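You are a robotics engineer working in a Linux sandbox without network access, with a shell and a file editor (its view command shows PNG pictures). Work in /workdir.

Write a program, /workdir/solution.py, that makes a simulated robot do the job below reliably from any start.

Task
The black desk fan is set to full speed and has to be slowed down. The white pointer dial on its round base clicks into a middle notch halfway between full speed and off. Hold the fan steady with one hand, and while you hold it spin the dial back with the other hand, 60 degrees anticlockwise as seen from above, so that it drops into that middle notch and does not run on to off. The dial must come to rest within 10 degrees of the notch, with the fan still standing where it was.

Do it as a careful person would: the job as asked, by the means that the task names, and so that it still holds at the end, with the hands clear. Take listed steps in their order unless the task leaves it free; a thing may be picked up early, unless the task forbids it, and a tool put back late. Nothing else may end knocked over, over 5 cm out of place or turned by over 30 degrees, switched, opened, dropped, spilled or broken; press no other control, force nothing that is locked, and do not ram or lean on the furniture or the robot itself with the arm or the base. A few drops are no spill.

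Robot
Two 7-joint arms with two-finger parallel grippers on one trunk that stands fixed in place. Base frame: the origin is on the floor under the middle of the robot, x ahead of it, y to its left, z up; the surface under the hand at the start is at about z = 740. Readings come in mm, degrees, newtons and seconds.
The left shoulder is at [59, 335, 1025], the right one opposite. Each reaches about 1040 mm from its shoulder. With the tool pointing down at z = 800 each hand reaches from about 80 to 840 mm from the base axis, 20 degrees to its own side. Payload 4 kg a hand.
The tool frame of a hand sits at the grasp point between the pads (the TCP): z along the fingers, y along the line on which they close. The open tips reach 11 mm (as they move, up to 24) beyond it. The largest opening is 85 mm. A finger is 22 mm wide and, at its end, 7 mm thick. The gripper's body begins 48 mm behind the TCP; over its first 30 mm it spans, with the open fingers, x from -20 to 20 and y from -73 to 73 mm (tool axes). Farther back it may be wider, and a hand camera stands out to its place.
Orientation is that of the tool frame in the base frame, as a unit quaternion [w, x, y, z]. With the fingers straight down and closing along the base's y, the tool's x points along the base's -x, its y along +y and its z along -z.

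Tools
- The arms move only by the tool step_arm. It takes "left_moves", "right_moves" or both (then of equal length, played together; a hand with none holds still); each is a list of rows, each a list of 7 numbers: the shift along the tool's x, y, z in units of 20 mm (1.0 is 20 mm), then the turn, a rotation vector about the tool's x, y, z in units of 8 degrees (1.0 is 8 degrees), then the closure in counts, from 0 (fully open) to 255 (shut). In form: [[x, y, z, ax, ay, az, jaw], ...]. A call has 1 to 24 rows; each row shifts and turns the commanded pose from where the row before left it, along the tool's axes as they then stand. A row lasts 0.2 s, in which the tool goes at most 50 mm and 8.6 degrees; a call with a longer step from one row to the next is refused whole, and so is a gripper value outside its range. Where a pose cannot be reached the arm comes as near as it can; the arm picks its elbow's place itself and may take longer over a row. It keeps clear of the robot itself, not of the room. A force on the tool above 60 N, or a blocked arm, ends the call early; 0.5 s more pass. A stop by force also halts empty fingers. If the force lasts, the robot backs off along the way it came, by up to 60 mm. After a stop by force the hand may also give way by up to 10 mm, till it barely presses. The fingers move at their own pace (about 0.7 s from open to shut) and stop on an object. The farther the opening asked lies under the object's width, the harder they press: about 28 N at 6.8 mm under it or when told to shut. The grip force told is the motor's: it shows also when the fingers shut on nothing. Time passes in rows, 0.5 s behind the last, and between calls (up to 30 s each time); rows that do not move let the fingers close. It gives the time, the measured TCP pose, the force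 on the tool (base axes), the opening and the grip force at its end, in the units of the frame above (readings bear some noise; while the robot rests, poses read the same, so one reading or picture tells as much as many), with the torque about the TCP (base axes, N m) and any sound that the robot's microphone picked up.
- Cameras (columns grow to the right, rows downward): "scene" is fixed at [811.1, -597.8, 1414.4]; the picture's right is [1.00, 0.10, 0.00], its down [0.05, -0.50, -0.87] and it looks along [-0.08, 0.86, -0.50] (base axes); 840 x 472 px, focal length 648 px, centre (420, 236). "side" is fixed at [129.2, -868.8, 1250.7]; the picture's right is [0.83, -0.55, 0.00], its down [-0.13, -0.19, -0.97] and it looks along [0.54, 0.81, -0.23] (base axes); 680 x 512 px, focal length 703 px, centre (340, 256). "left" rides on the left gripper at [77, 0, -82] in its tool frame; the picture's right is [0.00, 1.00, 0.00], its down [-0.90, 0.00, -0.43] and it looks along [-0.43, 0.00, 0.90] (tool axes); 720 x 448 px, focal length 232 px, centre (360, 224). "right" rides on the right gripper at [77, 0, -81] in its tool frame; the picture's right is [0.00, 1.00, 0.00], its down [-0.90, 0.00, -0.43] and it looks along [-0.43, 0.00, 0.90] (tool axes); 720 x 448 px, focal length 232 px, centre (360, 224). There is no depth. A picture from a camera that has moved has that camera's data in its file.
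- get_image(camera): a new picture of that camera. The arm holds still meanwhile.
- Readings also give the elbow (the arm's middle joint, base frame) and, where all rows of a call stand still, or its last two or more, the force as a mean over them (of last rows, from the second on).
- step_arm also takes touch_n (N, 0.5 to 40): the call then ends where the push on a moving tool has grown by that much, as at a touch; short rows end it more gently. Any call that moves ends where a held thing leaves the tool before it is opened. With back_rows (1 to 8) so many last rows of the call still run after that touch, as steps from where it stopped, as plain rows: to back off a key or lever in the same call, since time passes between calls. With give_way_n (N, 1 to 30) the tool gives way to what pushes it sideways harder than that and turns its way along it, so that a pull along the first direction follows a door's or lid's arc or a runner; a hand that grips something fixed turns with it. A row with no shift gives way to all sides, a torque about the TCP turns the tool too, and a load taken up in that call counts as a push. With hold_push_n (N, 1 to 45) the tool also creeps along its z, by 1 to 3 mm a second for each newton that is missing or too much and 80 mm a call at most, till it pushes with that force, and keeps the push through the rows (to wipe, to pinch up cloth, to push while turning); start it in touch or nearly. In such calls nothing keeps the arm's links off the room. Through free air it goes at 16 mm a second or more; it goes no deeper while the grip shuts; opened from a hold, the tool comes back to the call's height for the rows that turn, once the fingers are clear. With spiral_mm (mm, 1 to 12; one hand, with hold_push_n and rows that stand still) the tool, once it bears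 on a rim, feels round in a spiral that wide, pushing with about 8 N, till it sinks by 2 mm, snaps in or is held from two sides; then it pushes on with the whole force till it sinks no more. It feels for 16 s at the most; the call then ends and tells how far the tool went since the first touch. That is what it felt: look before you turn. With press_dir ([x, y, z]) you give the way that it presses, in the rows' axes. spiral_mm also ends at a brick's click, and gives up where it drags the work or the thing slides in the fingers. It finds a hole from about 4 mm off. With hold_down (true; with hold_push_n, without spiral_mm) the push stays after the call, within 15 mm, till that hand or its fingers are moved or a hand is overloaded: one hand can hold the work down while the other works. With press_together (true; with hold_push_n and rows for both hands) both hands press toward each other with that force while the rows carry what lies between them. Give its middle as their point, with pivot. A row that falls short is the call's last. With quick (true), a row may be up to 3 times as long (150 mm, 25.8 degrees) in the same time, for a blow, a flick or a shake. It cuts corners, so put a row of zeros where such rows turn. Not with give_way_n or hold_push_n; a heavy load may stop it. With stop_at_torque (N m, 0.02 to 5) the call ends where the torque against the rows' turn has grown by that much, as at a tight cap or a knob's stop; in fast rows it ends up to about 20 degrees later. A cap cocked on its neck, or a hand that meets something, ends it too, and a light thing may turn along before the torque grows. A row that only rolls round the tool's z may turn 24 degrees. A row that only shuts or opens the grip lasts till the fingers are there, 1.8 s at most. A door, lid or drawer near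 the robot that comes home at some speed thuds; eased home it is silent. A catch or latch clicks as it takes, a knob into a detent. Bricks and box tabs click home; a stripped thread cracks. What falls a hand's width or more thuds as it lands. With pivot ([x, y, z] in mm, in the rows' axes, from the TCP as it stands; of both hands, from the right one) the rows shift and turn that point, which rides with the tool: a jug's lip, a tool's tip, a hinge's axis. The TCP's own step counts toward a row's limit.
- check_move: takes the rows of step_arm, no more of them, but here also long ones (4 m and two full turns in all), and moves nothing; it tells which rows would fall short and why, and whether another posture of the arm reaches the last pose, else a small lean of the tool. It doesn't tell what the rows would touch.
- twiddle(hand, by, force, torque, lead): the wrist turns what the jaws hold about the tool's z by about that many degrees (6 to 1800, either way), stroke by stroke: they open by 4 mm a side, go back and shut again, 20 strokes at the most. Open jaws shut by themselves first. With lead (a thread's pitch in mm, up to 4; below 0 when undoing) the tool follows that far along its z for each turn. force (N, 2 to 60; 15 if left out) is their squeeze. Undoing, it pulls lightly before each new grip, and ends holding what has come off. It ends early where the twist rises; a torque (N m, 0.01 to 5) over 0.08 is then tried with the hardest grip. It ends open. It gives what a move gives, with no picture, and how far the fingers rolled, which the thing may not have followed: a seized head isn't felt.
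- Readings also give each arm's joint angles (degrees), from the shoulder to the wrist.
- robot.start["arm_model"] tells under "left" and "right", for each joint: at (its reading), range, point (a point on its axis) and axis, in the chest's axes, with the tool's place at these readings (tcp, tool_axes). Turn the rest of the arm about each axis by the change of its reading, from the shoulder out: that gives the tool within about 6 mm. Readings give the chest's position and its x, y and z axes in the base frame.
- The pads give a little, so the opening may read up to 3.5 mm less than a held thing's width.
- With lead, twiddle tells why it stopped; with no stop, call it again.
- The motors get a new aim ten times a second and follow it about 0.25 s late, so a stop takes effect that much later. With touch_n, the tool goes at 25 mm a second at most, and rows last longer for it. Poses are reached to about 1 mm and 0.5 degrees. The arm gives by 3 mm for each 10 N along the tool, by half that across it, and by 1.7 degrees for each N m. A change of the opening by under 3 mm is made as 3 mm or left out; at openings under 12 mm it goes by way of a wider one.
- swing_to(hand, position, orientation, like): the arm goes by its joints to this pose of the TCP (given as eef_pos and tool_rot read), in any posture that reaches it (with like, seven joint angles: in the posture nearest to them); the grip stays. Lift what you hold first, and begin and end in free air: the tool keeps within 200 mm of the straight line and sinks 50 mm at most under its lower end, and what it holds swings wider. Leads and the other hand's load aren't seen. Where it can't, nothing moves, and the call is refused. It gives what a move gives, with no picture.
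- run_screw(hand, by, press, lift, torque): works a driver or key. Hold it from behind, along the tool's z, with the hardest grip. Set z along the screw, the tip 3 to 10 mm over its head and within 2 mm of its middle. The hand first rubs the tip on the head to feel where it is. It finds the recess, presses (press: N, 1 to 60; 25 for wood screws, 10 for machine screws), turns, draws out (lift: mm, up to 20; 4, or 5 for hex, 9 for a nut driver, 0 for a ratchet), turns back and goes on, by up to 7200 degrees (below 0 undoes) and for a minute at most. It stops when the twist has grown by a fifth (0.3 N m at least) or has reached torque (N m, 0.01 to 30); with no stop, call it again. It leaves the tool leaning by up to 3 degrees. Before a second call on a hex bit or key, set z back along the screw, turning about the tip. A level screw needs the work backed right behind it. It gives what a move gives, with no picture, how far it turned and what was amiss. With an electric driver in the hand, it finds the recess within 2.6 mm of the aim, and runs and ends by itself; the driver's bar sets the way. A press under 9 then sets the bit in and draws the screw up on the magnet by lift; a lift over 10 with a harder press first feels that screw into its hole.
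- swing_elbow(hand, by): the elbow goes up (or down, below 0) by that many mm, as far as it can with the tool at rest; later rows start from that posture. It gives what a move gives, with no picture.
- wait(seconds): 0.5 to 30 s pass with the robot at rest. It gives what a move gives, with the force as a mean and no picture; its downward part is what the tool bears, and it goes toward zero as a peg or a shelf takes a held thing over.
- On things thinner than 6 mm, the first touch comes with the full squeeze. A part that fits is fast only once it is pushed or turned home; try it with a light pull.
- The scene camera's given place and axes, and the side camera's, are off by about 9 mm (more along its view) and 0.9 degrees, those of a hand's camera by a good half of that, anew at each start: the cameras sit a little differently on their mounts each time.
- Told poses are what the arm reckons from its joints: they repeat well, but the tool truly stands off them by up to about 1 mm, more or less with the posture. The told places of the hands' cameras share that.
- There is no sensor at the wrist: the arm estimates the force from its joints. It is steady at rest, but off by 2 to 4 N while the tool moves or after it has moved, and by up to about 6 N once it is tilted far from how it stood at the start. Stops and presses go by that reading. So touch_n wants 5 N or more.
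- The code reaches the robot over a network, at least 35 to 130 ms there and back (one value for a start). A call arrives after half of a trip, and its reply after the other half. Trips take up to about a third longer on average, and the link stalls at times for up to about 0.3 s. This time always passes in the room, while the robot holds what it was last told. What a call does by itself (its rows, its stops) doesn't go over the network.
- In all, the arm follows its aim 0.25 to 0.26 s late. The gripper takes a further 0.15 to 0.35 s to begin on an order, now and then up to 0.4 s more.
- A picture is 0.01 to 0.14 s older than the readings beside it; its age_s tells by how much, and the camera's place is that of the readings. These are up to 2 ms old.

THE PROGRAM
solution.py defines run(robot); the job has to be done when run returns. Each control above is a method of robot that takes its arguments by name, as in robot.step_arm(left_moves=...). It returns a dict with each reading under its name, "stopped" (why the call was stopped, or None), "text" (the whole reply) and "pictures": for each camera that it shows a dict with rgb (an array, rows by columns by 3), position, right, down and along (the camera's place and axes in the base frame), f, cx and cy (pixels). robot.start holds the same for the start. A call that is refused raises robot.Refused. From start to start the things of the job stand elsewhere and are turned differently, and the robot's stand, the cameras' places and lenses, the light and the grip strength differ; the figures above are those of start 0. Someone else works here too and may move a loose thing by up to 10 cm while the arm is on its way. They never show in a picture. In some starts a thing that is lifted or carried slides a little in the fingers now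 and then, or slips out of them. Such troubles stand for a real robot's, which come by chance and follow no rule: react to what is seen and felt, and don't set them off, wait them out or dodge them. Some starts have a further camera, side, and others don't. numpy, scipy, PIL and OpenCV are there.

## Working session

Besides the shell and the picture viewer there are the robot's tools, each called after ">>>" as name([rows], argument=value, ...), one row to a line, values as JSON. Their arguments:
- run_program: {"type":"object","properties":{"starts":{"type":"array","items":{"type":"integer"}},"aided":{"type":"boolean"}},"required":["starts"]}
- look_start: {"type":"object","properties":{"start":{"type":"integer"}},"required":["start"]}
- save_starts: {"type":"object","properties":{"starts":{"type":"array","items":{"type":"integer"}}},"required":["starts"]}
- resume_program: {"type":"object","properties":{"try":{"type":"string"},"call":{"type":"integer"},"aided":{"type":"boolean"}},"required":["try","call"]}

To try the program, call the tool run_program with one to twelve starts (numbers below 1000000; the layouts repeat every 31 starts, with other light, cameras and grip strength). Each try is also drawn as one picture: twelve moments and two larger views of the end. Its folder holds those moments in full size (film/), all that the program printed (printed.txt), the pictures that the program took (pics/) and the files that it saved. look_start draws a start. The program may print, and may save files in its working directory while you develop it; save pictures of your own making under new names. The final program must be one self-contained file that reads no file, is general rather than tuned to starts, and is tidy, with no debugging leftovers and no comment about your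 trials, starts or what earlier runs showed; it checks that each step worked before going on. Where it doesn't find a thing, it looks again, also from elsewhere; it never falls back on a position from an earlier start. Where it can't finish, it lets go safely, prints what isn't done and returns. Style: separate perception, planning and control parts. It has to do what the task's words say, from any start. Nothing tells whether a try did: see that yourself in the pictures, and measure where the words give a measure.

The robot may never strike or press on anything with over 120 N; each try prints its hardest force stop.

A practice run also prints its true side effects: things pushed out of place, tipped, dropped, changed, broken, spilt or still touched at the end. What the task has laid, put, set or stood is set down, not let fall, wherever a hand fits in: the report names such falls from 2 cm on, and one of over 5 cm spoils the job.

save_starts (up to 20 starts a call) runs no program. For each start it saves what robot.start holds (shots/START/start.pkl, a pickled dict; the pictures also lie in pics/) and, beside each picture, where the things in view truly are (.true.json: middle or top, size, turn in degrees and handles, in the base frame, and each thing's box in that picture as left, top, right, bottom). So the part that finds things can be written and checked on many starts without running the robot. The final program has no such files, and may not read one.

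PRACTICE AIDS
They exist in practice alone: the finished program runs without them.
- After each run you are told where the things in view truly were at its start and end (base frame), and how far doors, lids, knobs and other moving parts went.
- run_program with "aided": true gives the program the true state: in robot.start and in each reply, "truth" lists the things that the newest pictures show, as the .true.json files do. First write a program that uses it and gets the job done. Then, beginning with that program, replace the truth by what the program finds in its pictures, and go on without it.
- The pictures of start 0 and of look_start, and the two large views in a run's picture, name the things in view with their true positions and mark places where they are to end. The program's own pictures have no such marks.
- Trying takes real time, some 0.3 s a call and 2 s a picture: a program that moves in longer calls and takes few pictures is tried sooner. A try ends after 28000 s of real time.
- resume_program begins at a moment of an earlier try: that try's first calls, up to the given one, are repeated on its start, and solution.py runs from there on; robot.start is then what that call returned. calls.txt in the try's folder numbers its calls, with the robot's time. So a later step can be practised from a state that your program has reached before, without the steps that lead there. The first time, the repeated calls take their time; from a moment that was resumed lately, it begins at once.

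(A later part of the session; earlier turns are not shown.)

View /workdir/view/a.png

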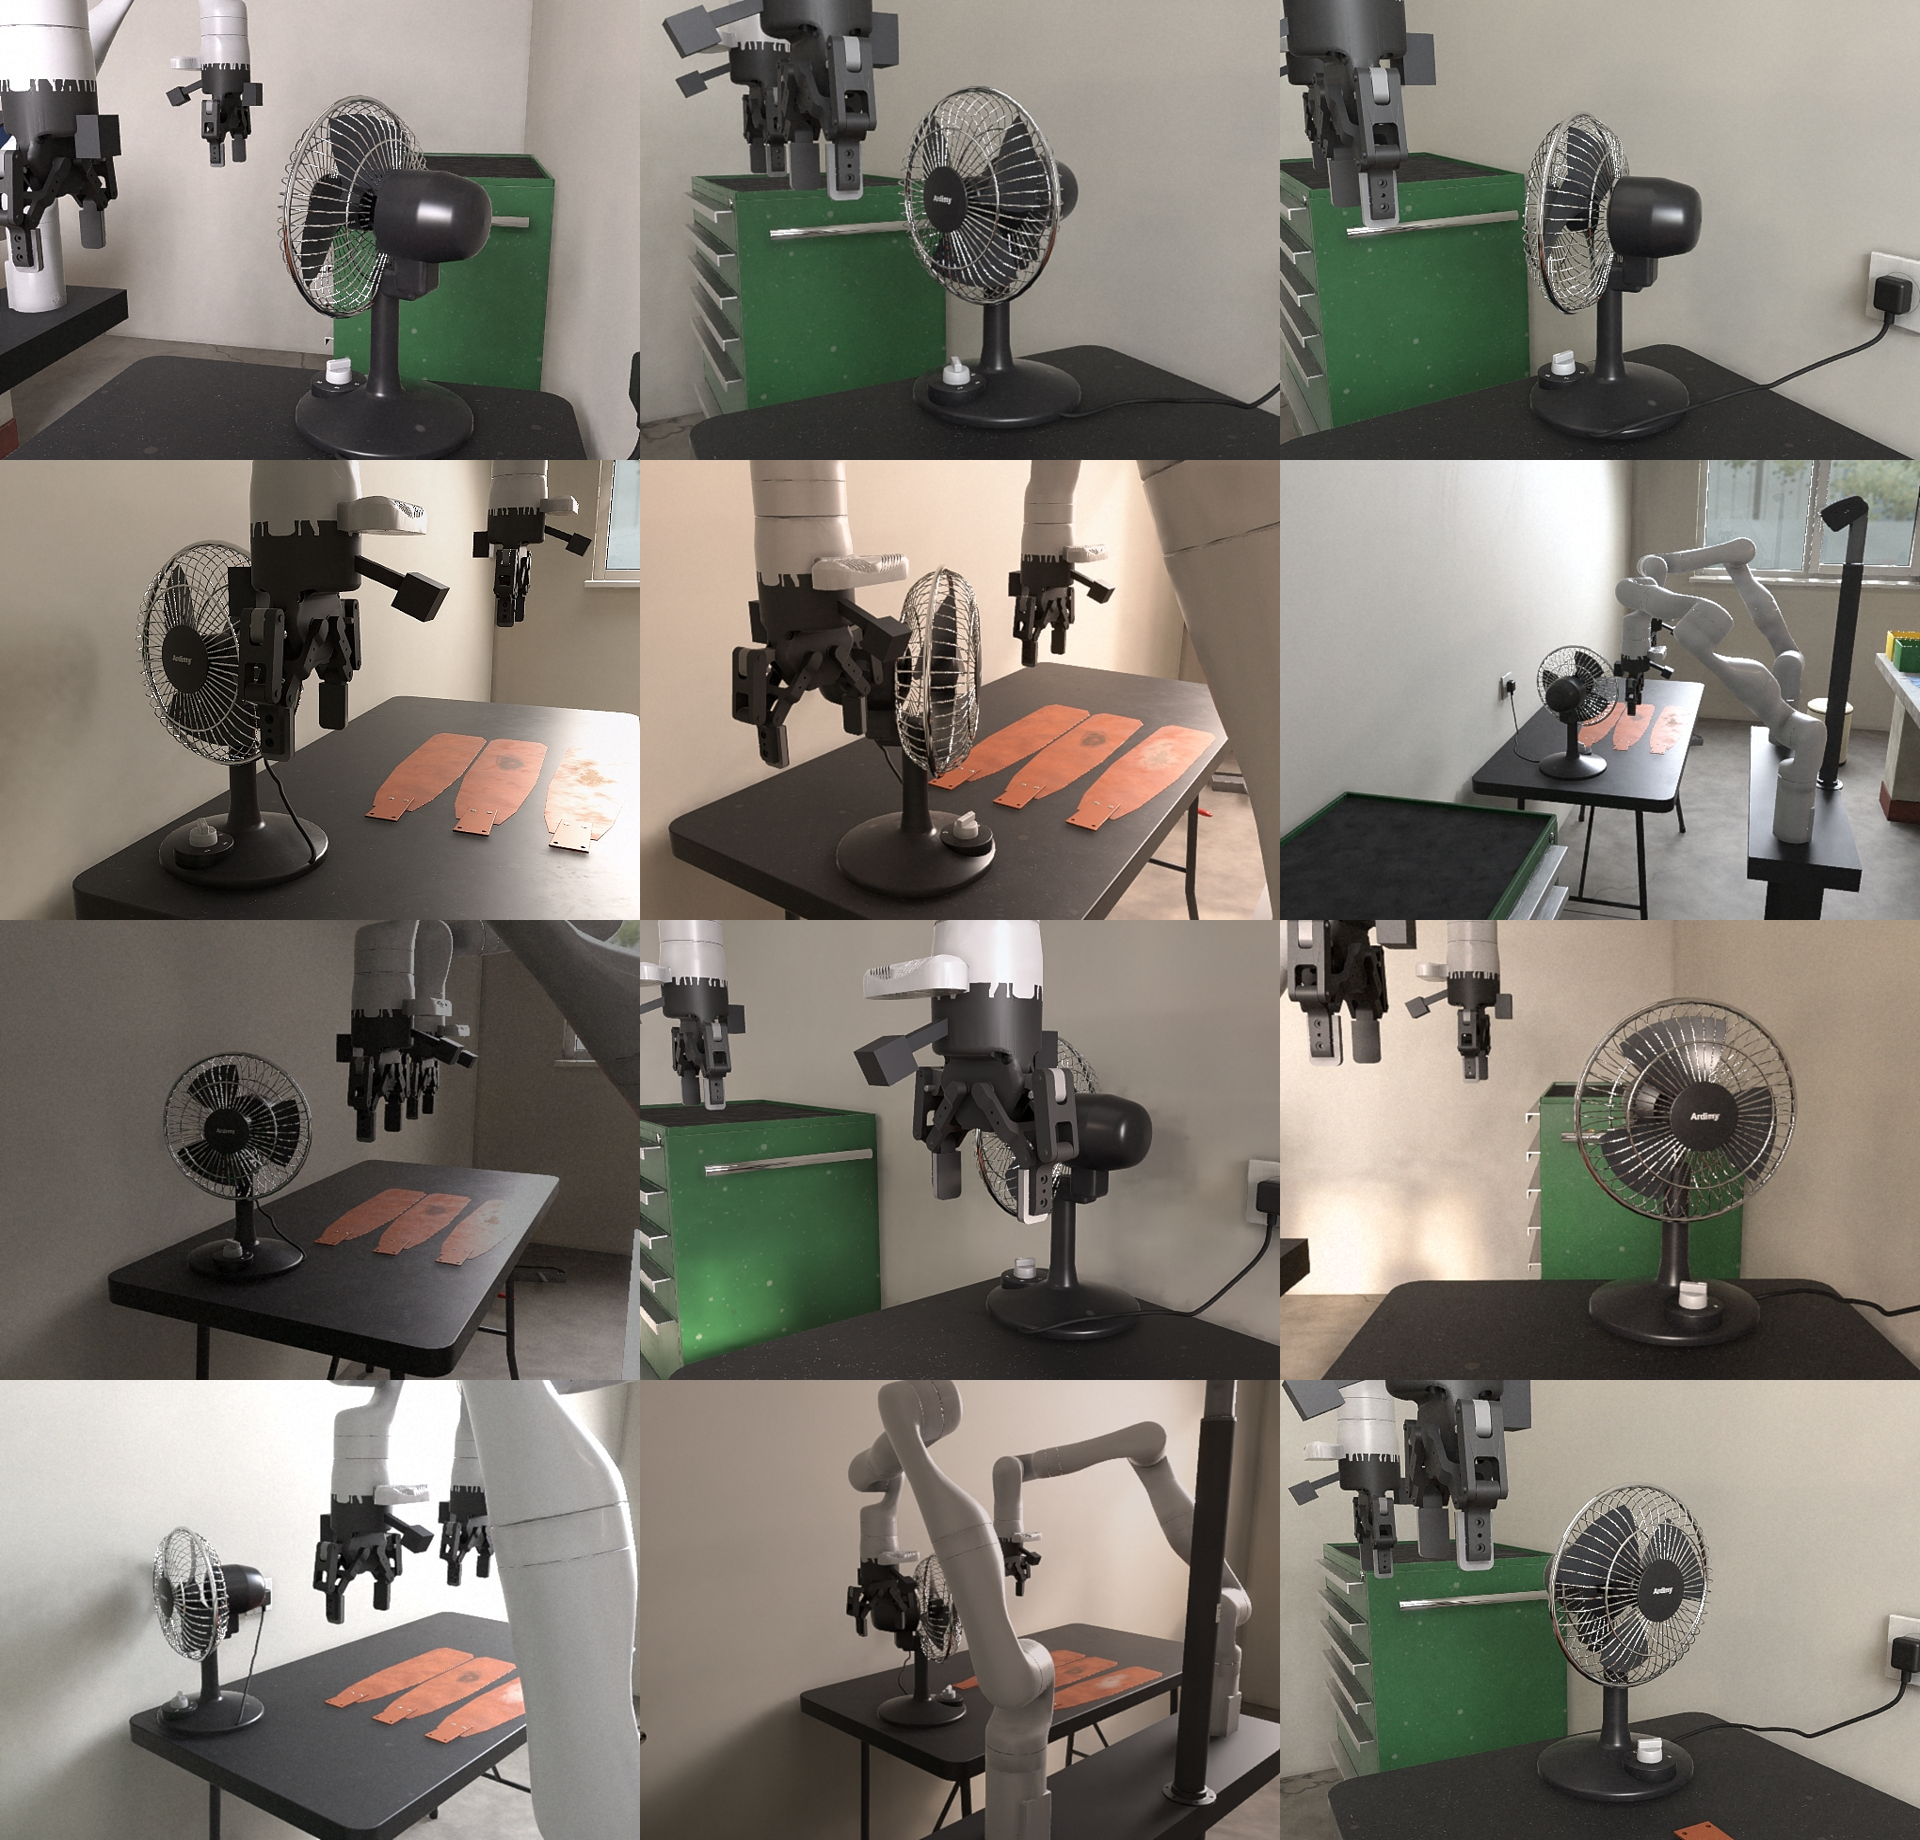

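```bash
cd /workdir; cat > dev/p_geom.py <<'E'
"""Slow a desk fan down: one hand holds its column, the other turns the dial to the middle notch.

Lengths are in mm and angles in degrees. Poses are 4 x 4 matrices. The fan's frame stands on the
table under the column, with x toward the fan's front and z up.
"""
from dataclasses import dataclass, replace

import cv2
import numpy as np
from scipy.optimize import least_squares
from scipy.spatial.distance import cdist
from scipy.spatial.transform import Rotation

HANDS = ("left", "right")
SIDE = {"left": 1, "right": -1}
TABLE_Z = 740.0

# The fan's shape, in its own frame.
BASE_RADIUS = 106.0
COLUMN_RADIUS = 15.5
HUB_Z = 265.0
CAGE_X, CAGE_RADIUS = 40.0, 131.0
DIAL_X, DIAL_RADIUS = 65.0, 16.0
PLINTH_RADIUS, PLINTH_Z = 34.0, 36.0
DIAL_TOP, RIDGE_TOP = 50.0, 59.0
FULL_SPEED, MIDDLE_NOTCH = 60.0, 120.0  # where the pointer points, anticlockwise from the front


# ---------------------------------------------------------------------------------------------
# Geometry
# ---------------------------------------------------------------------------------------------

def make_pose(position=(0, 0, 0), rotation=np.eye(3)):
    pose = np.eye(4)
    pose[:3, :3], pose[:3, 3] = rotation, position
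    return pose


def turn(axis, degrees):
    return make_pose(rotation=Rotation.from_euler(axis, degrees, degrees=True).as_matrix())


def shift(x=0.0, y=0.0, z=0.0):
    return make_pose((x, y, z))


def apply(pose, points):
    return np.asarray(points) @ pose[:3, :3].T + pose[:3, 3]


def rotation_between(start, end):
    """The rotation vector, in degrees and in the axes of start, that leads to end."""
    return Rotation.from_matrix(start[:3, :3].T @ end[:3, :3]).as_rotvec(degrees=True)


def straight_path(start, end, step=30.0, step_turn=7.0):
    """Evenly spaced poses from just after start up to end."""
    move, spin = end[:3, 3] - start[:3, 3], rotation_between(start, end)
    count = int(max(np.linalg.norm(move) / step, np.linalg.norm(spin) / step_turn)) + 1
    return [make_pose(start[:3, 3] + part * move,
                      start[:3, :3] @ Rotation.from_rotvec(part * spin, degrees=True).as_matrix())
            for part in np.arange(1, count + 1) / count]


def wrap(degrees, period=360.0):
    return (degrees + period / 2) % period - period / 2


def unit(vectors):
    return vectors / np.linalg.norm(vectors, axis=-1, keepdims=True)


@dataclass(frozen=True)
class Fan:
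    """Where the fan stands, which way it faces, and where its pointer points."""
    x: float
    y: float
    facing: float
    z: float = TABLE_Z
    pointer: float = FULL_SPEED

    @property
    def pose(self):
        return shift(self.x, self.y, self.z) @ turn("z", self.facing)

    def distance_to(self, other):
        """How far the column or the dial, whichever is farther, lies from that of the other."""
        parts = [[0, 0, 0], [DIAL_X, 0, 0]]
        return np.linalg.norm(apply(self.pose, parts) - apply(other.pose, parts), axis=1).max()

E
cat > dev/p_plan.py <<'E'

# ---------------------------------------------------------------------------------------------
# Planning
# ---------------------------------------------------------------------------------------------

WRIST_BACK = 309.5          # from the TCP back to the wrist's centre
UPPER_ARM, FOREARM = 421.0, 314.5
WRIST_REACH = (275.0, 724.0)  # usable distances between shoulder and wrist
ARM_RADIUS = 48.0
DIAL_OPENING, COLUMN_OPENING = 54.0, 60.0  # of the jaws on the way in
DIAL_DEPTH, COLUMN_DEPTH = 14.0, 12.0      # where the gripped axis lies along the tool's z
STAND_OFF, CLOSE_UP = 200.0, 55.0          # from where the hands look before they go in
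AMPLE = 18.0                # more clearance than this counts no further
LEAST_CLEARANCE = 3.0


class Arm:
    """The kinematics of one arm, in the base frame."""

    def __init__(self, hand, start):
        model = start["arm_model"][hand]
        chest = make_pose(start["chest position"], np.transpose(start["chest axes"]))
        self.side = SIDE[hand]
        self.zero = np.array(model["at"])
        self.low, self.high = np.transpose(model["range"])
        self.points = apply(chest, model["point"])
        self.axes = unit(np.array(model["axis"]) @ chest[:3, :3].T)
        self.tool = chest @ make_pose(model["tcp"], np.transpose(model["tool_axes"]))
        self.shoulder = self.points[1]

    def forward(self, joints):
        """The tool's pose and the elbow's place at these joint angles."""
        spins = Rotation.from_rotvec(self.axes * (joints - self.zero)[:, None], degrees=True)
        chain = [np.eye(4)]
        for point, spin in zip(self.points, spins.as_matrix()):
            chain.append(chain[-1] @ make_pose(point - spin @ point, spin))
        return chain[-1] @ self.tool, apply(chain[3], self.points[3])

    def elbow_for(self, pose):
        """The highest elbow with which the arm reaches the pose, or None."""
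        wrist = apply(pose, [0, 0, -WRIST_BACK])
        span = np.linalg.norm(wrist - self.shoulder)
        if not WRIST_REACH[0] < span < WRIST_REACH[1]:
            return None
        along = (wrist - self.shoulder) / span
        up = unit(np.array([0, 0, 1.0]) - along[2] * along)
        outward = self.side * np.cross(up, along)
        foot = (span ** 2 + UPPER_ARM ** 2 - FOREARM ** 2) / (2 * span)
        for lean in np.radians([10, -10, 30, -30, 50]):
            elbow = self.shoulder + foot * along + np.sqrt(UPPER_ARM ** 2 - foot ** 2) * (
                np.cos(lean) * up + np.sin(lean) * outward)
            if unit(wrist - elbow) @ pose[:3, 2] > np.cos(np.radians(108)):
                return elbow
        return None

    def posture_for(self, pose):
        """Joint angles for the pose, with the elbow up and the wrist far from its limits."""
        elbow = self.elbow_for(pose)
        if elbow is None:
            return None

        def misfit(joints):
            tool, bend = self.forward(joints)
            return np.r_[tool[:3, 3] - pose[:3, 3], 5 * rotation_between(tool, pose),
                         0.05 * (bend - elbow), 0.02 * joints[[2, 4, 6]]]

        fits = [least_squares(misfit, [0, 30, 0, 90, roll, -50, -roll], max_nfev=60,
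                              bounds=(self.low + 2, self.high - 2)) for roll in (-60, 60)]
        best = min(fits, key=lambda fit: fit.cost)
        return best.x if np.linalg.norm(best.fun[:6]) < 5 else None

    def balls(self, pose, elbow):
        wrist = apply(pose, [0, 0, -WRIST_BACK])
        return np.vstack([rod(self.shoulder, elbow, ARM_RADIUS, 30), rod(elbow, wrist, ARM_RADIUS, 30)])


# Bodies are sets of balls: rows of x, y, z and radius.

def rod(start, end, radius, step=9.0):
    count = int(np.linalg.norm(np.subtract(end, start)) / step) + 2
    return np.c_[np.linspace(start, end, count), np.full(count, radius)]


def box_edges(low, high, step=9.0):
    ticks = [np.linspace(a, b, int((b - a) / step) + 2) for a, b in zip(low, high)]
    grid = np.stack(np.meshgrid(*ticks), -1).reshape(-1, 3)
    on_edge = (np.isclose(grid, low) | np.isclose(grid, high)).sum(1) >= 2
    return np.c_[grid[on_edge], np.zeros(on_edge.sum())]


def placed(pose, balls):
    return np.c_[apply(pose, balls[:, :3]), balls[:, 3]]


def gap_between(balls, others):
    return (cdist(balls[:, :3], others[:, :3]) - balls[:, 3:] - others[:, 3]).min()


def tip_reach(opening):
    """How far the finger tips stand beyond the TCP: they swing forward as they close."""
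    return np.sqrt(57.5 ** 2 - (opening / 2 - 5.6) ** 2) - 33.0


def finger_balls(opening):
    reach = tip_reach(opening)
    pad = box_edges([-11, opening / 2, reach - 38], [11, opening / 2 + 7.5, reach])
    return np.vstack([pad, pad * [1, -1, 1, 1]])


def palm_balls(opening):
    """Everything behind the pads: linkage, housing, cameras and wrist."""
    half, reach = opening / 2, tip_reach(opening)
    crank = np.arctan2(reach + 33, half - 5.6) - 0.99
    linkage = [(13, -77), (half + 7.5, reach - 44.5), (half + 25.5, reach - 51),
               (30.6 + 31.7 * np.cos(crank), -83.5 + 31.7 * np.sin(crank)), (30.6, -83.5)]
    links = [rod([x, side * a[0], a[1]], [x, side * b[0], b[1]], 7)
             for a, b in zip(linkage, linkage[1:]) for x in (-12, 12) for side in (-1, 1)]
    around = np.radians(np.arange(0, 360, 20))
    return np.vstack(links + [
        box_edges([-16, -30, -100], [16, 30, -48]),
        np.c_[35 * np.cos(around), 35 * np.sin(around), np.tile([-104, 3], (len(around), 1))],
        box_edges([-54, -16, -119], [-33, 16, -82]),
        placed(shift(83, 0, -96) @ turn("y", -25.5), box_edges([-12] * 3, [12] * 3)),
        rod([40, 0, -120], [75, 0, -103], 6),
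        box_edges([35, -46, -164], [78, 46, -141], 15),
        rod([0, 0, -135], [0, 0, -270], 39, 18),
        [[0, 0, -WRIST_BACK, 55]]])


def hand_balls(opening):
    return np.vstack([finger_balls(opening), palm_balls(opening)])


def drum_distance(radial, axial, radius, half_length, rounding=0.0):
    across, along = radial - radius + rounding, np.abs(axial) - half_length + rounding
    return (np.hypot(np.maximum(across, 0), np.maximum(along, 0))
            + np.minimum(np.maximum(across, along), 0) - rounding)


def fan_clearance(balls):
    """The least distance of balls, given in the fan's frame, from the fan and the table."""
    x, y, z, size = balls.T
    from_hub, from_column = np.hypot(y, z - HUB_Z), np.hypot(x, y)
    from_dial = np.hypot(x - DIAL_X, y)
    over_base = z - (37 - 25 * np.minimum(from_column / BASE_RADIUS, 1) ** 2)
    beside_base = np.maximum(from_column - BASE_RADIUS, 0)
    return (np.minimum.reduce([
        z,
        np.where(over_base > 0, np.hypot(beside_base, over_base), beside_base + over_base * (beside_base == 0)),
        drum_distance(from_column, z - 100, COLUMN_RADIUS + 1, 100),
        drum_distance(from_dial, z, PLINTH_RADIUS, PLINTH_Z),
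        drum_distance(from_dial, z, DIAL_RADIUS, RIDGE_TOP),
        drum_distance(from_hub, x - CAGE_X, CAGE_RADIUS, 47, 40),
        np.hypot(from_hub - CAGE_RADIUS, x - CAGE_X) - 3.5,
        drum_distance(from_hub, x + 60, 51, 55, 15),
        drum_distance(np.hypot(x + 25, y), z - 195, 36, 30, 5)]) - size).min()


def pointing(bearing, dip):
    """A tool at the origin that comes from this bearing, dips below level and has its camera up."""
    return turn("z", bearing) @ turn("y", -90 - dip)


@dataclass(frozen=True)
class Grasp:
    """A way to grip an upright round part of the fan, in the fan's frame."""
    point: tuple
    depth: float
    opening: float
    bearing: float
    dip: float
    roll: float = 0.0
    sweep: float = 0.0

    def pose(self, swept=0.0, back=0.0):
        """The tool's pose after part of the sweep, drawn back on the level and lifted a little."""
        bearing = self.bearing + swept
        lift = 0.4 * max(back - 100, 0)
        away = apply(turn("z", bearing), [back, 0, lift])
        return (shift(*(self.point + away)) @ pointing(bearing, self.dip)
                @ turn("z", self.roll) @ shift(z=-self.depth))

    def stages(self):
        """Pairs of sweep and distance that sample the way in, the sweep and the way out."""
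        sweeps = np.linspace(0, self.sweep, int(abs(self.sweep) / 15) + 1)
        return ([(swept, 0.0) for swept in sweeps]
                + [(swept, back) for swept in {0.0, self.sweep} for back in (20, CLOSE_UP, 100, STAND_OFF)])


def dial_grasps(sweep):
    """Grips whose lower finger corners pass just above the plinth."""
    past_axis = tip_reach(2 * DIAL_RADIUS) - DIAL_DEPTH
    for dip in (8, 10, 12, 15, 18, 22):
        height = PLINTH_Z + 3.5 + past_axis * np.sin(np.radians(dip)) + 11 * np.cos(np.radians(dip))
        for bearing in np.arange(-100, 101 - sweep, 4.0):
            yield Grasp((DIAL_X, 0, height), DIAL_DEPTH, DIAL_OPENING, bearing, dip, sweep=sweep)


def column_grasps():
    """Grips from the side or from behind; a roll tips the camera away from the cage."""
    for bearing in np.r_[-180:-59:4.0, 60:180:4.0]:
        for dip, height in ((0, 82), (0, 90), (3, 85), (5, 90)):
            for roll in (0, 8, 16, 26, 36) if abs(bearing) < 118 else (0,):
                yield Grasp((0, 0, height), COLUMN_DEPTH, COLUMN_OPENING, bearing, dip, np.sign(bearing) * roll)


def rate(grasps):
    """The grasps that clear the fan, each with its merit, the best first."""
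    grasps = list(grasps)
    palm = palm_balls(grasps[0].opening)
    rated = []
    for grasp in grasps:
        clearance = min(fan_clearance(placed(grasp.pose(*stage), palm)) for stage in grasp.stages())
        if clearance >= LEAST_CLEARANCE:
            rated.append((min(clearance, AMPLE) - 0.4 * abs(grasp.roll), grasp))
    return sorted(rated, key=lambda item: -item[0])


@dataclass(frozen=True)
class Plan:
    holder: str
    turner: str
    hold: Grasp
    twist: Grasp
    merit: float

    @property
    def grasps(self):
        return {self.holder: self.hold, self.turner: self.twist}


class Planner:
    """Chooses the hands' roles and grasps, and the ways to them."""

    def __init__(self, start):
        self.arms = {hand: Arm(hand, start) for hand in HANDS}
        self.holds = rate(column_grasps())
        self.twists = rate(dial_grasps(MIDDLE_NOTCH - FULL_SPEED))

    def reach_margin(self, hand, grasp, fan):
        """How far the wrist stays from the end of its reach; None if a stage is out of reach."""
        arm, spans = self.arms[hand], []
        for stage in grasp.stages():
            pose = fan.pose @ grasp.pose(*stage)
            wrist = apply(pose, [0, 0, -WRIST_BACK])
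            if wrist[0] < 230 or abs(wrist[1]) > 640 or arm.elbow_for(pose) is None:
                return None
            spans.append(np.linalg.norm(wrist - arm.shoulder))
        return WRIST_REACH[1] - max(spans)

    def bodies(self, hand, grasp, fan, stages):
        """The hand and its arm at these stages of a grasp."""
        arm, balls = self.arms[hand], hand_balls(grasp.opening)
        poses = [fan.pose @ grasp.pose(*stage) for stage in stages]
        return np.vstack([part for pose in poses
                          for part in (placed(pose, balls), arm.balls(pose, arm.elbow_for(pose)))])

    def reachable(self, hand, rated, fan):
        found = {}
        for merit, grasp in rated:
            margin = self.reach_margin(hand, grasp, fan)
            if margin is not None and grasp.bearing not in found:
                found[grasp.bearing] = (merit + 0.06 * min(margin, 50), grasp)
        return list(found.values())

    def plan(self, fan):
        """The pair of grasps with the most room, or None."""
        pairs = []
        for holder, turner in (HANDS, HANDS[::-1]):
            twists = self.reachable(turner, self.twists, fan)
            pairs += [Plan(holder, turner, hold, twist, min(a, b) + 0.2 * max(a, b))
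                      for a, hold in self.reachable(holder, self.holds, fan) for b, twist in twists
                      if 50 < SIDE[holder] * wrap(twist.bearing + twist.sweep / 2 - hold.bearing) % 360 < 250]
        best = None
        for pair in sorted(pairs, key=lambda pair: -pair.merit):
            if best and best.merit >= pair.merit:
                break
            gap = self.gap(pair, fan)
            merit = pair.merit - 0.6 * max(35 - gap, 0)
            if gap > 10 and (best is None or merit > best.merit):
                best = replace(pair, merit=merit)
        return best

    def gap(self, plan, fan):
        nearest = [(swept, back) for swept in (0, plan.twist.sweep) for back in (0, CLOSE_UP)]
        return gap_between(self.bodies(plan.holder, plan.hold, fan, [(0, 0)]),
                           self.bodies(plan.turner, plan.twist, fan, nearest))
E
cat > dev/t_plan.py <<'E'
import pickle,json,time,sys
exec(open('dev/p_geom.py').read()+open('dev/p_plan.py').read())
def truth(s):
    t=json.load(open(f'shots/{s}/pics/000_scene.true.json'))['things']
    f=[x for x in t if x['name']=='desk fan'][0]
    return Fan(*f['handles'][0][:2], (f['yaw']-90)%360)
d=pickle.load(open('shots/0/start.pkl','rb'))
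t=time.time(); P=Planner(d); print(time.time()-t,len(P.holds),len(P.twists))
print(np.round(pointing(180,20),2))
for s in range(31):
    f=truth(s); t=time.time(); p=P.plan(f)
    if p is None: print(s,f,'none'); continue
    cl=lambda g:min(fan_clearance(placed(g.pose(*st),palm_balls(g.opening))) for st in g.stages())
    h,w=p.hold,p.twist
    print(s,f.x,f.y,f.facing,'hold',p.holder,h.bearing,h.dip,h.point[2],h.roll,'cl %.0f rm %.0f'%(cl(h),P.reach_margin(p.holder,h,f)),'| twist',w.bearing,w.dip,'cl %.0f rm %.0f'%(cl(w),P.reach_margin(p.turner,w,f)),'gap %.0f t %.1f'%(P.gap(p,f),time.time()-t))
E
python3 dev/t_plan.py
```

```text
2.467578649520874 468 136
[[ 0.34 -0.    0.94  0.  ]
 [-0.   -1.   -0.    0.  ]
 [ 0.94  0.   -0.34  0.  ]
 [ 0.    0.    0.    1.  ]]
0 834.0 67.0 149.0 hold right 104.0 0 90 0.0 cl 16 rm 9 | twist -40.0 18 cl 19 rm 89 gap 21 t 2.1
1 787.0 26.0 177.0 hold right 88.0 5 90 16.0 cl 9 rm 3 | twist -32.0 8 cl 12 rm 117 gap 21 t 2.2
2 Fan(x=754.0, y=29.0, facing=157.0, z=740.0, pointer=60.0) none
3 Fan(x=726.0, y=100.0, facing=191.0, z=740.0, pointer=60.0) none
4 718.0 167.0 264.0 hold left -148.0 0 90 -0.0 cl 19 rm 158 | twist -52.0 15 cl 17 rm 33 gap 21 t 1.2
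5 772.0 31.0 129.0 hold right 136.0 0 90 0.0 cl 19 rm 11 | twist 8.0 10 cl 13 rm 189 gap 13 t 1.7
6 699.0 150.0 277.0 hold left -164.0 0 90 -0.0 cl 19 rm 163 | twist -64.0 10 cl 14 rm 29 gap 26 t 1.2
7 772.0 15.0 281.0 hold left 176.0 0 90 0.0 cl 19 rm 23 | twist -80.0 8 cl 9 rm 23 gap 16 t 1.8
8 Fan(x=781.0, y=95.0, facing=74.0, z=740.0, pointer=60.0) none
9 887.0 73.0 235.0 hold left -120.0 0 90 -0.0 cl 19 rm 5 | twist -44.0 18 cl 18 rm 18 gap 16 t 1.6
10 Fan(x=563.0, y=17.0, facing=208.0, z=740.0, pointer=60.0) none
11 Fan(x=700.0, y=48.0, facing=262.0, z=740.0, pointer=60.0) none
12 Fan(x=850.0, y=96.0, facing=275.0, z=740.0, pointer=60.0) none
13 786.0 53.0 171.0 hold right 92.0 3 85 16.0 cl 17 rm 9 | twist -36.0 18 cl 19 rm 200 gap 13 t 1.7
14 789.0 100.0 173.0 hold right 88.0 0 90 16.0 cl 14 rm 7 | twist -44.0 22 cl 10 rm 235 gap 14 t 1.5
15 842.0 58.0 154.0 hold right 100.0 3 85 8.0 cl 17 rm 1 | twist -44.0 18 cl 18 rm 90 gap 20 t 1.6
16 797.0 78.0 103.0 hold right 156.0 0 90 0.0 cl 19 rm 13 | twist 8.0 10 cl 13 rm 82 gap 21 t 2.2
17 Fan(x=906.0, y=93.0, facing=262.0, z=740.0, pointer=60.0) none
18 Fan(x=803.0, y=26.0, facing=285.0, z=740.0, pointer=60.0) none
19 775.0 64.0 145.0 hold right 120.0 0 90 0.0 cl 19 rm 5 | twist -12.0 22 cl 8 rm 234 gap 11 t 1.3
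20 774.0 134.0 202.0 hold left -96.0 0 90 -8.0 cl 15 rm 59 | twist 4.0 10 cl 14 rm 55 gap 22 t 1.1
21 726.0 134.0 259.0 hold left -152.0 0 90 -0.0 cl 19 rm 110 | twist -52.0 15 cl 17 rm 62 gap 22 t 1.2
22 859.0 48.0 98.0 hold right 148.0 0 90 0.0 cl 19 rm 21 | twist 12.0 10 cl 12 rm 16 gap 18 t 1.6
23 789.0 81.0 172.0 hold right 92.0 5 90 16.0 cl 11 rm 1 | twist -36.0 18 cl 19 rm 211 gap 17 t 1.6
24 745.0 140.0 282.0 hold left -172.0 0 90 -0.0 cl 19 rm 107 | twist -76.0 10 cl 10 rm 18 gap 15 t 1.6
25 822.0 -3.0 100.0 hold right 156.0 0 90 0.0 cl 19 rm 11 | twist 0.0 12 cl 15 rm 7 gap 23 t 2.4
26 761.0 132.0 218.0 hold left -112.0 0 90 -0.0 cl 19 rm 72 | twist -16.0 18 cl 18 rm 90 gap 24 t 1.1
27 Fan(x=909.0, y=30.0, facing=74.0, z=740.0, pointer=60.0) none
28 771.0 87.0 201.0 hold left -96.0 0 90 -8.0 cl 15 rm 63 | twist 4.0 10 cl 14 rm 71 gap 22 t 1.5
29 Fan(x=584.0, y=68.0, facing=242.0, z=740.0, pointer=60.0) none
30 Fan(x=711.0, y=118.0, facing=231.0, z=740.0, pointer=60.0) none
```

```bash
cd /workdir; cat > dev/t_plan2.py <<'E'
exec(open('dev/t_plan.py').read().split('for s in range')[0])
for s in (2,3,8,10,11,12,17,18,27,29,30):
    f=truth(s); print(s,f)
    for h in HANDS:
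        print('  ',h,'hold',sorted(int(g.bearing) for m,g in P.reachable(h,P.holds,f)),'twist',sorted(int(g.bearing) for m,g in P.reachable(h,P.twists,f)))
E
python3 dev/t_plan2.py
```

```text
1.9890778064727783 468 136
[[ 0.34 -0.    0.94  0.  ]
 [-0.   -1.   -0.    0.  ]
 [ 0.94  0.   -0.34  0.  ]
 [ 0.    0.    0.    1.  ]]
2 Fan(x=754.0, y=29.0, facing=157.0, z=740.0, pointer=60.0)
   left hold [-64, -60, 60] twist []
   right hold [60, 64, 68, 72, 76, 80, 84, 88, 92, 96, 100, 104, 108, 112] twist []
3 Fan(x=726.0, y=100.0, facing=191.0, z=740.0, pointer=60.0)
   left hold [-96, -92, -88, -84, -80, -76, -72, -68, -64, -60] twist []
   right hold [60, 64, 68, 72, 76, 80] twist []
8 Fan(x=781.0, y=95.0, facing=74.0, z=740.0, pointer=60.0)
   left hold [60, 64, 68, 72, 76, 80, 84, 92, 96, 100, 104, 108, 112, 116, 120, 124, 128, 132, 136, 140, 144, 148, 152] twist []
   right hold [-180, -176, -172, 84, 88, 92, 96, 100, 104, 108, 112, 116, 120, 124, 128, 132, 136, 140, 144, 148, 152, 156, 160, 164, 168, 172, 176] twist []
10 Fan(x=563.0, y=17.0, facing=208.0, z=740.0, pointer=60.0)
   left hold [-136, -132, -128, -124, -120, -116, -112, -108, -104, -100, -96, -92, -88, -84] twist []
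   right hold [60, 64, 68, 72, 76, 80] twist []
11 Fan(x=700.0, y=48.0, facing=262.0, z=740.0, pointer=60.0)
   left hold [-172, -168, -164, -160, -156, -152, -148, -144, -140, -136, -132, -128, -124, -120] twist []
   right hold [-116, -112, -108] twist []
12 Fan(x=850.0, y=96.0, facing=275.0, z=740.0, pointer=60.0)
   left hold [-168, -164, -160, -156, -152, -148, -144, -140, -136, -132, -128, -124, -120, -116, -112, -108, -104, -100, -96, -92, -88, -84, -80, -76, -72, -68, -64, -60] twist []
   right hold [-108, -104, -100, -96, -92, -88, -84, -80, -76, -72, -68, -64, -60] twist [-92, -88, -84]
17 Fan(x=906.0, y=93.0, facing=262.0, z=740.0, pointer=60.0)
   left hold [-144, -140, -136, -132, -128, -124, -120, -116, -112, -108, -104, -100, -96, -92, -88, -84, -80, -76, -72, -68, -64, -60] twist []
   right hold [-88, -84, -80, -76, -72, -68, -64, -60] twist [-92, -88, -84, -80]
18 Fan(x=803.0, y=26.0, facing=285.0, z=740.0, pointer=60.0)
   left hold [-180, -176, -172, -168, -164, -160, -156, -152, -148, -144, -140, -136, -132, -128, -124, -120, -116, -112, -108, -104, -100, -96, -92, -88, -84, -80, -76, -72, -68, 176] twist []
   right hold [-132, -128, -124, -120, -116, -112, -108, -104, -100, -96, -92, -88, -84, -80, -76, -72, -68, -64, -60] twist [-92, -88]
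27 Fan(x=909.0, y=30.0, facing=74.0, z=740.0, pointer=60.0)
   left hold [60, 64, 68, 72, 76, 80, 84, 88, 92, 96, 100, 104, 108, 112, 116, 120, 124, 128] twist []
   right hold [92, 96, 100, 104, 108, 112, 116, 120, 124, 128, 132, 136, 140, 144, 148, 152, 156, 160, 164, 168] twist []
29 Fan(x=584.0, y=68.0, facing=242.0, z=740.0, pointer=60.0)
   left hold [-164, -160, -156, -152, -148, -144, -140, -136, -132, -128, -124, -120, -116, -112] twist []
   right hold [] twist []
30 Fan(x=711.0, y=118.0, facing=231.0, z=740.0, pointer=60.0)
   left hold [-140, -136, -132, -128, -124, -120, -116, -112, -108, -104, -100, -96, -92, -88, -84] twist []
   right hold [-76] twist []
```

```bash
cd /workdir; python3 - <<'E'
s=open('dev/p_plan.py').read()
a=s.index('@dataclass(frozen=True)\nclass Grasp')
s=s[:a]+'''@dataclass(frozen=True)
class Grasp:
    """A way to grip an upright round part of the fan, in the fan's frame."""
    point: tuple
    depth: float
    opening: float
    bearing: float
    dip: float
    roll: float = 0.0
    sweep: float = 0.0    # how far the hand can go round the part, anticlockwise
    swerve: float = 0.0   # how far round the way in begins

    def pose(self, swept=0.0, back=0.0):
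        """The tool's pose after part of the sweep, or drawn back along the way in."""
        outer = max(back - CLOSE_UP, 0) / (STAND_OFF - CLOSE_UP)
        bearing = self.bearing + swept + outer * self.swerve
        away = apply(turn("z", bearing), [back, 0, 45 * outer ** 2])
        return (shift(*(self.point + away)) @ pointing(bearing, self.dip)
                @ turn("z", self.roll * (1 - outer)) @ shift(z=-self.depth))

    def near_poses(self):
        sweeps = np.linspace(0, self.sweep, int(self.sweep / 12) + 1)
        return [self.pose(swept) for swept in sweeps] + [self.pose(back=back) for back in (20, CLOSE_UP)]

    def far_poses(self):
        return [self.pose(back=back) for back in np.linspace(CLOSE_UP, STAND_OFF, 5)[1:]]


def dial_grasps():
    """Grips whose lower finger corners pass just above the plinth."""
    past_axis = tip_reach(2 * DIAL_RADIUS) - DIAL_DEPTH
    for dip in (8, 10, 12, 15, 18):
        height = PLINTH_Z + 3.5 + past_axis * np.sin(np.radians(dip)) + 11 * np.cos(np.radians(dip))
        for sweep in (60, 48, 36):
            for bearing in np.arange(-92, 93 - sweep, 4.0):
                yield Grasp((DIAL_X, 0, height), DIAL_DEPTH, DIAL_OPENING, bearing, dip, sweep=sweep)


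def column_grasps():
    """Grips from the side or from behind; a roll tips the camera away from the cage."""
    for bearing in np.r_[-180:-59:4.0, 60:180:4.0]:
        for dip, height in ((0, 82), (0, 90), (3, 85), (5, 90)):
            for roll in (0, 8, 16, 26, 36) if abs(bearing) < 118 else (0,):
                yield Grasp((0, 0, height), COLUMN_DEPTH, COLUMN_OPENING, bearing, dip, np.sign(bearing) * roll)


def rate(grasps):
    """The grasps that clear the fan, each with its merit, the best first."""
    grasps = list(grasps)
    palm = palm_balls(grasps[0].opening)
    rated = []
    for grasp in grasps:
        clearance = min(fan_clearance(placed(pose, palm)) for pose in grasp.near_poses())
        if clearance >= LEAST_CLEARANCE:
            rated.append((min(clearance, AMPLE) - 0.4 * abs(grasp.roll) - 5 * (0 < grasp.sweep < 60), grasp))
    return sorted(rated, key=lambda item: -item[0])


@dataclass(frozen=True)
class Plan:
    holder: str
    turner: str
    hold: Grasp
    twist: Grasp
    merit: float

    @property
    def grasps(self):
        return {self.holder: self.hold, self.turner: self.twist}


class Planner:
    """Chooses the hands' roles and grasps, and the ways to them."""

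    def __init__(self, start):
        self.arms = {hand: Arm(hand, start) for hand in HANDS}
        self.holds = rate(column_grasps())
        self.twists = rate(dial_grasps())

    def reach_margin(self, hand, poses, fan):
        """How far the wrist stays from the end of its reach; None if a pose is out of reach."""
        arm, spans = self.arms[hand], []
        for pose in poses:
            pose = fan.pose @ pose
            wrist = apply(pose, [0, 0, -WRIST_BACK])
            if wrist[0] < 170 or abs(wrist[1]) > 640 or arm.elbow_for(pose) is None:
                return None
            spans.append(np.linalg.norm(wrist - arm.shoulder))
        return WRIST_REACH[1] - max(spans)

    def with_way_in(self, hand, grasp, fan):
        """The grasp with the straightest way in that the arm can follow, or None."""
        balls = hand_balls(grasp.opening)
        for swerve in (0, 15, -15, 30, -30, 45, -45, 60, -60):
            trial = replace(grasp, swerve=swerve)
            poses = trial.far_poses()
            if (self.reach_margin(hand, poses, fan) is not None
                    and min(fan_clearance(placed(pose, balls)) for pose in poses) > 10):
                return trial
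        return None

    def reachable(self, hand, rated, fan):
        """The best grasp that the hand reaches from each bearing, with its merit."""
        found = {}
        for merit, grasp in rated:
            key = grasp.bearing, grasp.sweep
            margin = None if key in found else self.reach_margin(hand, grasp.near_poses(), fan)
            grasp = None if margin is None else self.with_way_in(hand, grasp, fan)
            if grasp:
                found[key] = (merit + 0.08 * min(margin, 40) - 0.02 * abs(grasp.swerve), grasp)
        return list(found.values())

    def bodies(self, hand, opening, poses, fan):
        """The hand and its arm at these poses of the fan's frame."""
        arm, balls = self.arms[hand], hand_balls(opening)
        poses = [fan.pose @ pose for pose in poses]
        return np.vstack([part for pose in poses
                          for part in (placed(pose, balls), arm.balls(pose, arm.elbow_for(pose)))])

    def gap(self, plan, fan):
        """The least distance between the two arms while one, then the other, goes in."""
        hold, twist = plan.hold, plan.twist
        waiting = self.bodies(plan.turner, twist.opening, twist.far_poses()[-1:], fan)
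        entering = self.bodies(plan.holder, hold.opening, hold.far_poses()[1::2], fan)
        holding = self.bodies(plan.holder, 2 * COLUMN_RADIUS, [hold.pose()], fan)
        turning = self.bodies(plan.turner, twist.opening,
                              [twist.pose(), twist.pose(twist.sweep)] + twist.far_poses()[::3], fan)
        return min(gap_between(waiting, entering), gap_between(holding, turning))

    def plan(self, fan):
        """The pair of grasps with the most room, or None."""
        pairs = []
        for holder, turner in (HANDS, HANDS[::-1]):
            twists = self.reachable(turner, self.twists, fan)
            pairs += [Plan(holder, turner, hold, twist, min(a, b) + 0.2 * max(a, b))
                      for a, hold in self.reachable(holder, self.holds, fan) for b, twist in twists
                      if 70 < SIDE[holder] * (twist.bearing + twist.sweep / 2 - hold.bearing) % 360 < 250]
        best = None
        for pair in sorted(pairs, key=lambda pair: -pair.merit):
            if best and best.merit >= pair.merit:
                break
            gap = self.gap(pair, fan)
            merit = pair.merit - 0.6 * max(22 - gap, 0)
            if gap > 8 and (best is None or merit > best.merit):
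                best = replace(pair, merit=merit)
        return best
'''
open('dev/p_plan.py','w').write(s)
s=open('dev/t_plan.py').read()
s=s.replace("placed(g.pose(*st),palm_balls(g.opening))) for st in g.stages()","placed(q,palm_balls(g.opening))) for q in g.near_poses()").replace("p.holder,h,f","p.holder,h.near_poses(),f").replace("p.turner,w,f","p.turner,w.near_poses(),f").replace("h.roll,","h.roll,'sw',h.swerve,").replace("w.bearing,w.dip,","w.bearing,w.sweep,w.dip,'sw',w.swerve,")
open('dev/t_plan.py','w').write(s)
E
python3 dev/t_plan.py
```

```text
2.046739339828491 468 417
[[ 0.34 -0.    0.94  0.  ]
 [-0.   -1.   -0.    0.  ]
 [ 0.94  0.   -0.34  0.  ]
 [ 0.    0.    0.    1.  ]]
0 834.0 67.0 149.0 hold right 104.0 0 90 0.0 sw 0 cl 16 rm 9 | twist -44.0 60 18 sw 0 cl 18 rm 68 gap 22 t 1.6
1 787.0 26.0 177.0 hold right 84.0 0 90 16.0 sw 0 cl 11 rm 18 | twist -52.0 60 15 sw 0 cl 17 rm 216 gap 22 t 1.6
2 754.0 29.0 157.0 hold right 108.0 0 90 0.0 sw 0 cl 19 rm 28 | twist -40.0 60 18 sw 0 cl 19 rm 211 gap 25 t 1.3
3 726.0 100.0 191.0 hold left -100.0 3 85 -8.0 sw 15 cl 17 rm 25 | twist -16.0 60 18 sw -15 cl 18 rm 169 gap 21 t 2.1
4 718.0 167.0 264.0 hold left -164.0 0 90 -0.0 sw 15 cl 19 rm 67 | twist -52.0 60 15 sw 0 cl 17 rm 33 gap 23 t 1.5
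5 772.0 31.0 129.0 hold right 108.0 0 90 0.0 sw 0 cl 19 rm 144 | twist -36.0 60 18 sw 0 cl 19 rm 49 gap 25 t 1.2
6 699.0 150.0 277.0 hold left -164.0 0 90 -0.0 sw 0 cl 19 rm 163 | twist -64.0 60 10 sw 0 cl 14 rm 29 gap 23 t 1.2
7 772.0 15.0 281.0 hold left -180.0 0 90 -0.0 sw 0 cl 19 rm 44 | twist -60.0 36 12 sw 0 cl 15 rm 49 gap 26 t 1.1
8 781.0 95.0 74.0 hold right -180.0 0 90 -0.0 sw 0 cl 19 rm 50 | twist 32.0 36 10 sw 15 cl 13 rm 37 gap 27 t 1.2
9 887.0 73.0 235.0 hold left -116.0 0 90 -0.0 sw 0 cl 19 rm 24 | twist -44.0 60 18 sw 0 cl 18 rm 18 gap 23 t 1.4
10 563.0 17.0 208.0 hold left -136.0 0 90 -0.0 sw 0 cl 19 rm 73 | twist 24.0 36 10 sw 15 cl 14 rm 254 gap 25 t 2.4
11 700.0 48.0 262.0 hold left -172.0 0 90 -0.0 sw 0 cl 19 rm 48 | twist -44.0 60 18 sw 15 cl 18 rm 36 gap 26 t 1.4
12 850.0 96.0 275.0 hold left -160.0 0 90 -0.0 sw 0 cl 19 rm 39 | twist -68.0 36 10 sw 0 cl 13 rm 44 gap 22 t 1.3
13 786.0 53.0 171.0 hold right 92.0 3 85 16.0 sw 0 cl 17 rm 9 | twist -48.0 60 15 sw 0 cl 17 rm 210 gap 21 t 1.9
14 789.0 100.0 173.0 hold right 88.0 0 90 16.0 sw 0 cl 14 rm 7 | twist -52.0 60 15 sw 0 cl 17 rm 197 gap 23 t 1.7
15 842.0 58.0 154.0 hold right 100.0 3 85 8.0 sw 0 cl 17 rm 1 | twist -40.0 60 18 sw 0 cl 19 rm 110 gap 21 t 1.7
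16 797.0 78.0 103.0 hold right 156.0 0 90 0.0 sw 0 cl 19 rm 13 | twist 0.0 60 12 sw 15 cl 15 rm 42 gap 21 t 1.6
17 906.0 93.0 262.0 hold left -128.0 0 90 -0.0 sw 0 cl 19 rm 71 | twist -60.0 36 12 sw 0 cl 15 rm 27 gap 19 t 1.7
18 803.0 26.0 285.0 hold left -176.0 0 90 -0.0 sw 0 cl 19 rm 56 | twist -68.0 36 10 sw 0 cl 13 rm 33 gap 26 t 1.0
19 775.0 64.0 145.0 hold right 108.0 0 90 0.0 sw 0 cl 19 rm 66 | twist -40.0 60 18 sw 0 cl 19 rm 123 gap 25 t 1.3
20 774.0 134.0 202.0 hold left -104.0 0 90 -0.0 sw 15 cl 16 rm 13 | twist -16.0 60 18 sw 0 cl 18 rm 154 gap 22 t 1.8
21 726.0 134.0 259.0 hold left -128.0 0 90 -0.0 sw 0 cl 19 rm 227 | twist -48.0 60 15 sw 0 cl 17 rm 41 gap 22 t 1.8
22 859.0 48.0 98.0 hold right 124.0 0 90 0.0 sw 0 cl 19 rm 107 | twist 16.0 36 15 sw 0 cl 17 rm 41 gap 21 t 1.3
23 789.0 81.0 172.0 hold right 88.0 0 90 16.0 sw 0 cl 14 rm 15 | twist -52.0 60 15 sw 0 cl 17 rm 193 gap 23 t 1.7
24 745.0 140.0 282.0 hold left -172.0 0 90 -0.0 sw 0 cl 19 rm 107 | twist -52.0 36 15 sw 0 cl 17 rm 23 gap 25 t 1.4
25 822.0 -3.0 100.0 hold right 116.0 0 90 0.0 sw 0 cl 19 rm 166 | twist 8.0 36 18 sw 0 cl 18 rm 54 gap 23 t 1.9
26 761.0 132.0 218.0 hold left -112.0 0 90 -0.0 sw 0 cl 19 rm 72 | twist -40.0 60 18 sw 0 cl 19 rm 152 gap 23 t 1.6
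27 909.0 30.0 74.0 hold right 164.0 0 90 0.0 sw 0 cl 19 rm 11 | twist 48.0 36 8 sw 0 cl 8 rm 1 gap 20 t 1.5
28 771.0 87.0 201.0 hold left -104.0 0 90 -0.0 sw 0 cl 16 rm 19 | twist -16.0 60 18 sw 0 cl 18 rm 173 gap 22 t 1.4
29 584.0 68.0 242.0 hold left -164.0 0 90 -0.0 sw 0 cl 19 rm 82 | twist -16.0 60 18 sw 30 cl 18 rm 128 gap 32 t 4.2
30 711.0 118.0 231.0 hold left -136.0 0 90 -0.0 sw 0 cl 19 rm 56 | twist -40.0 60 18 sw 0 cl 19 rm 185 gap 24 t 1.6
```

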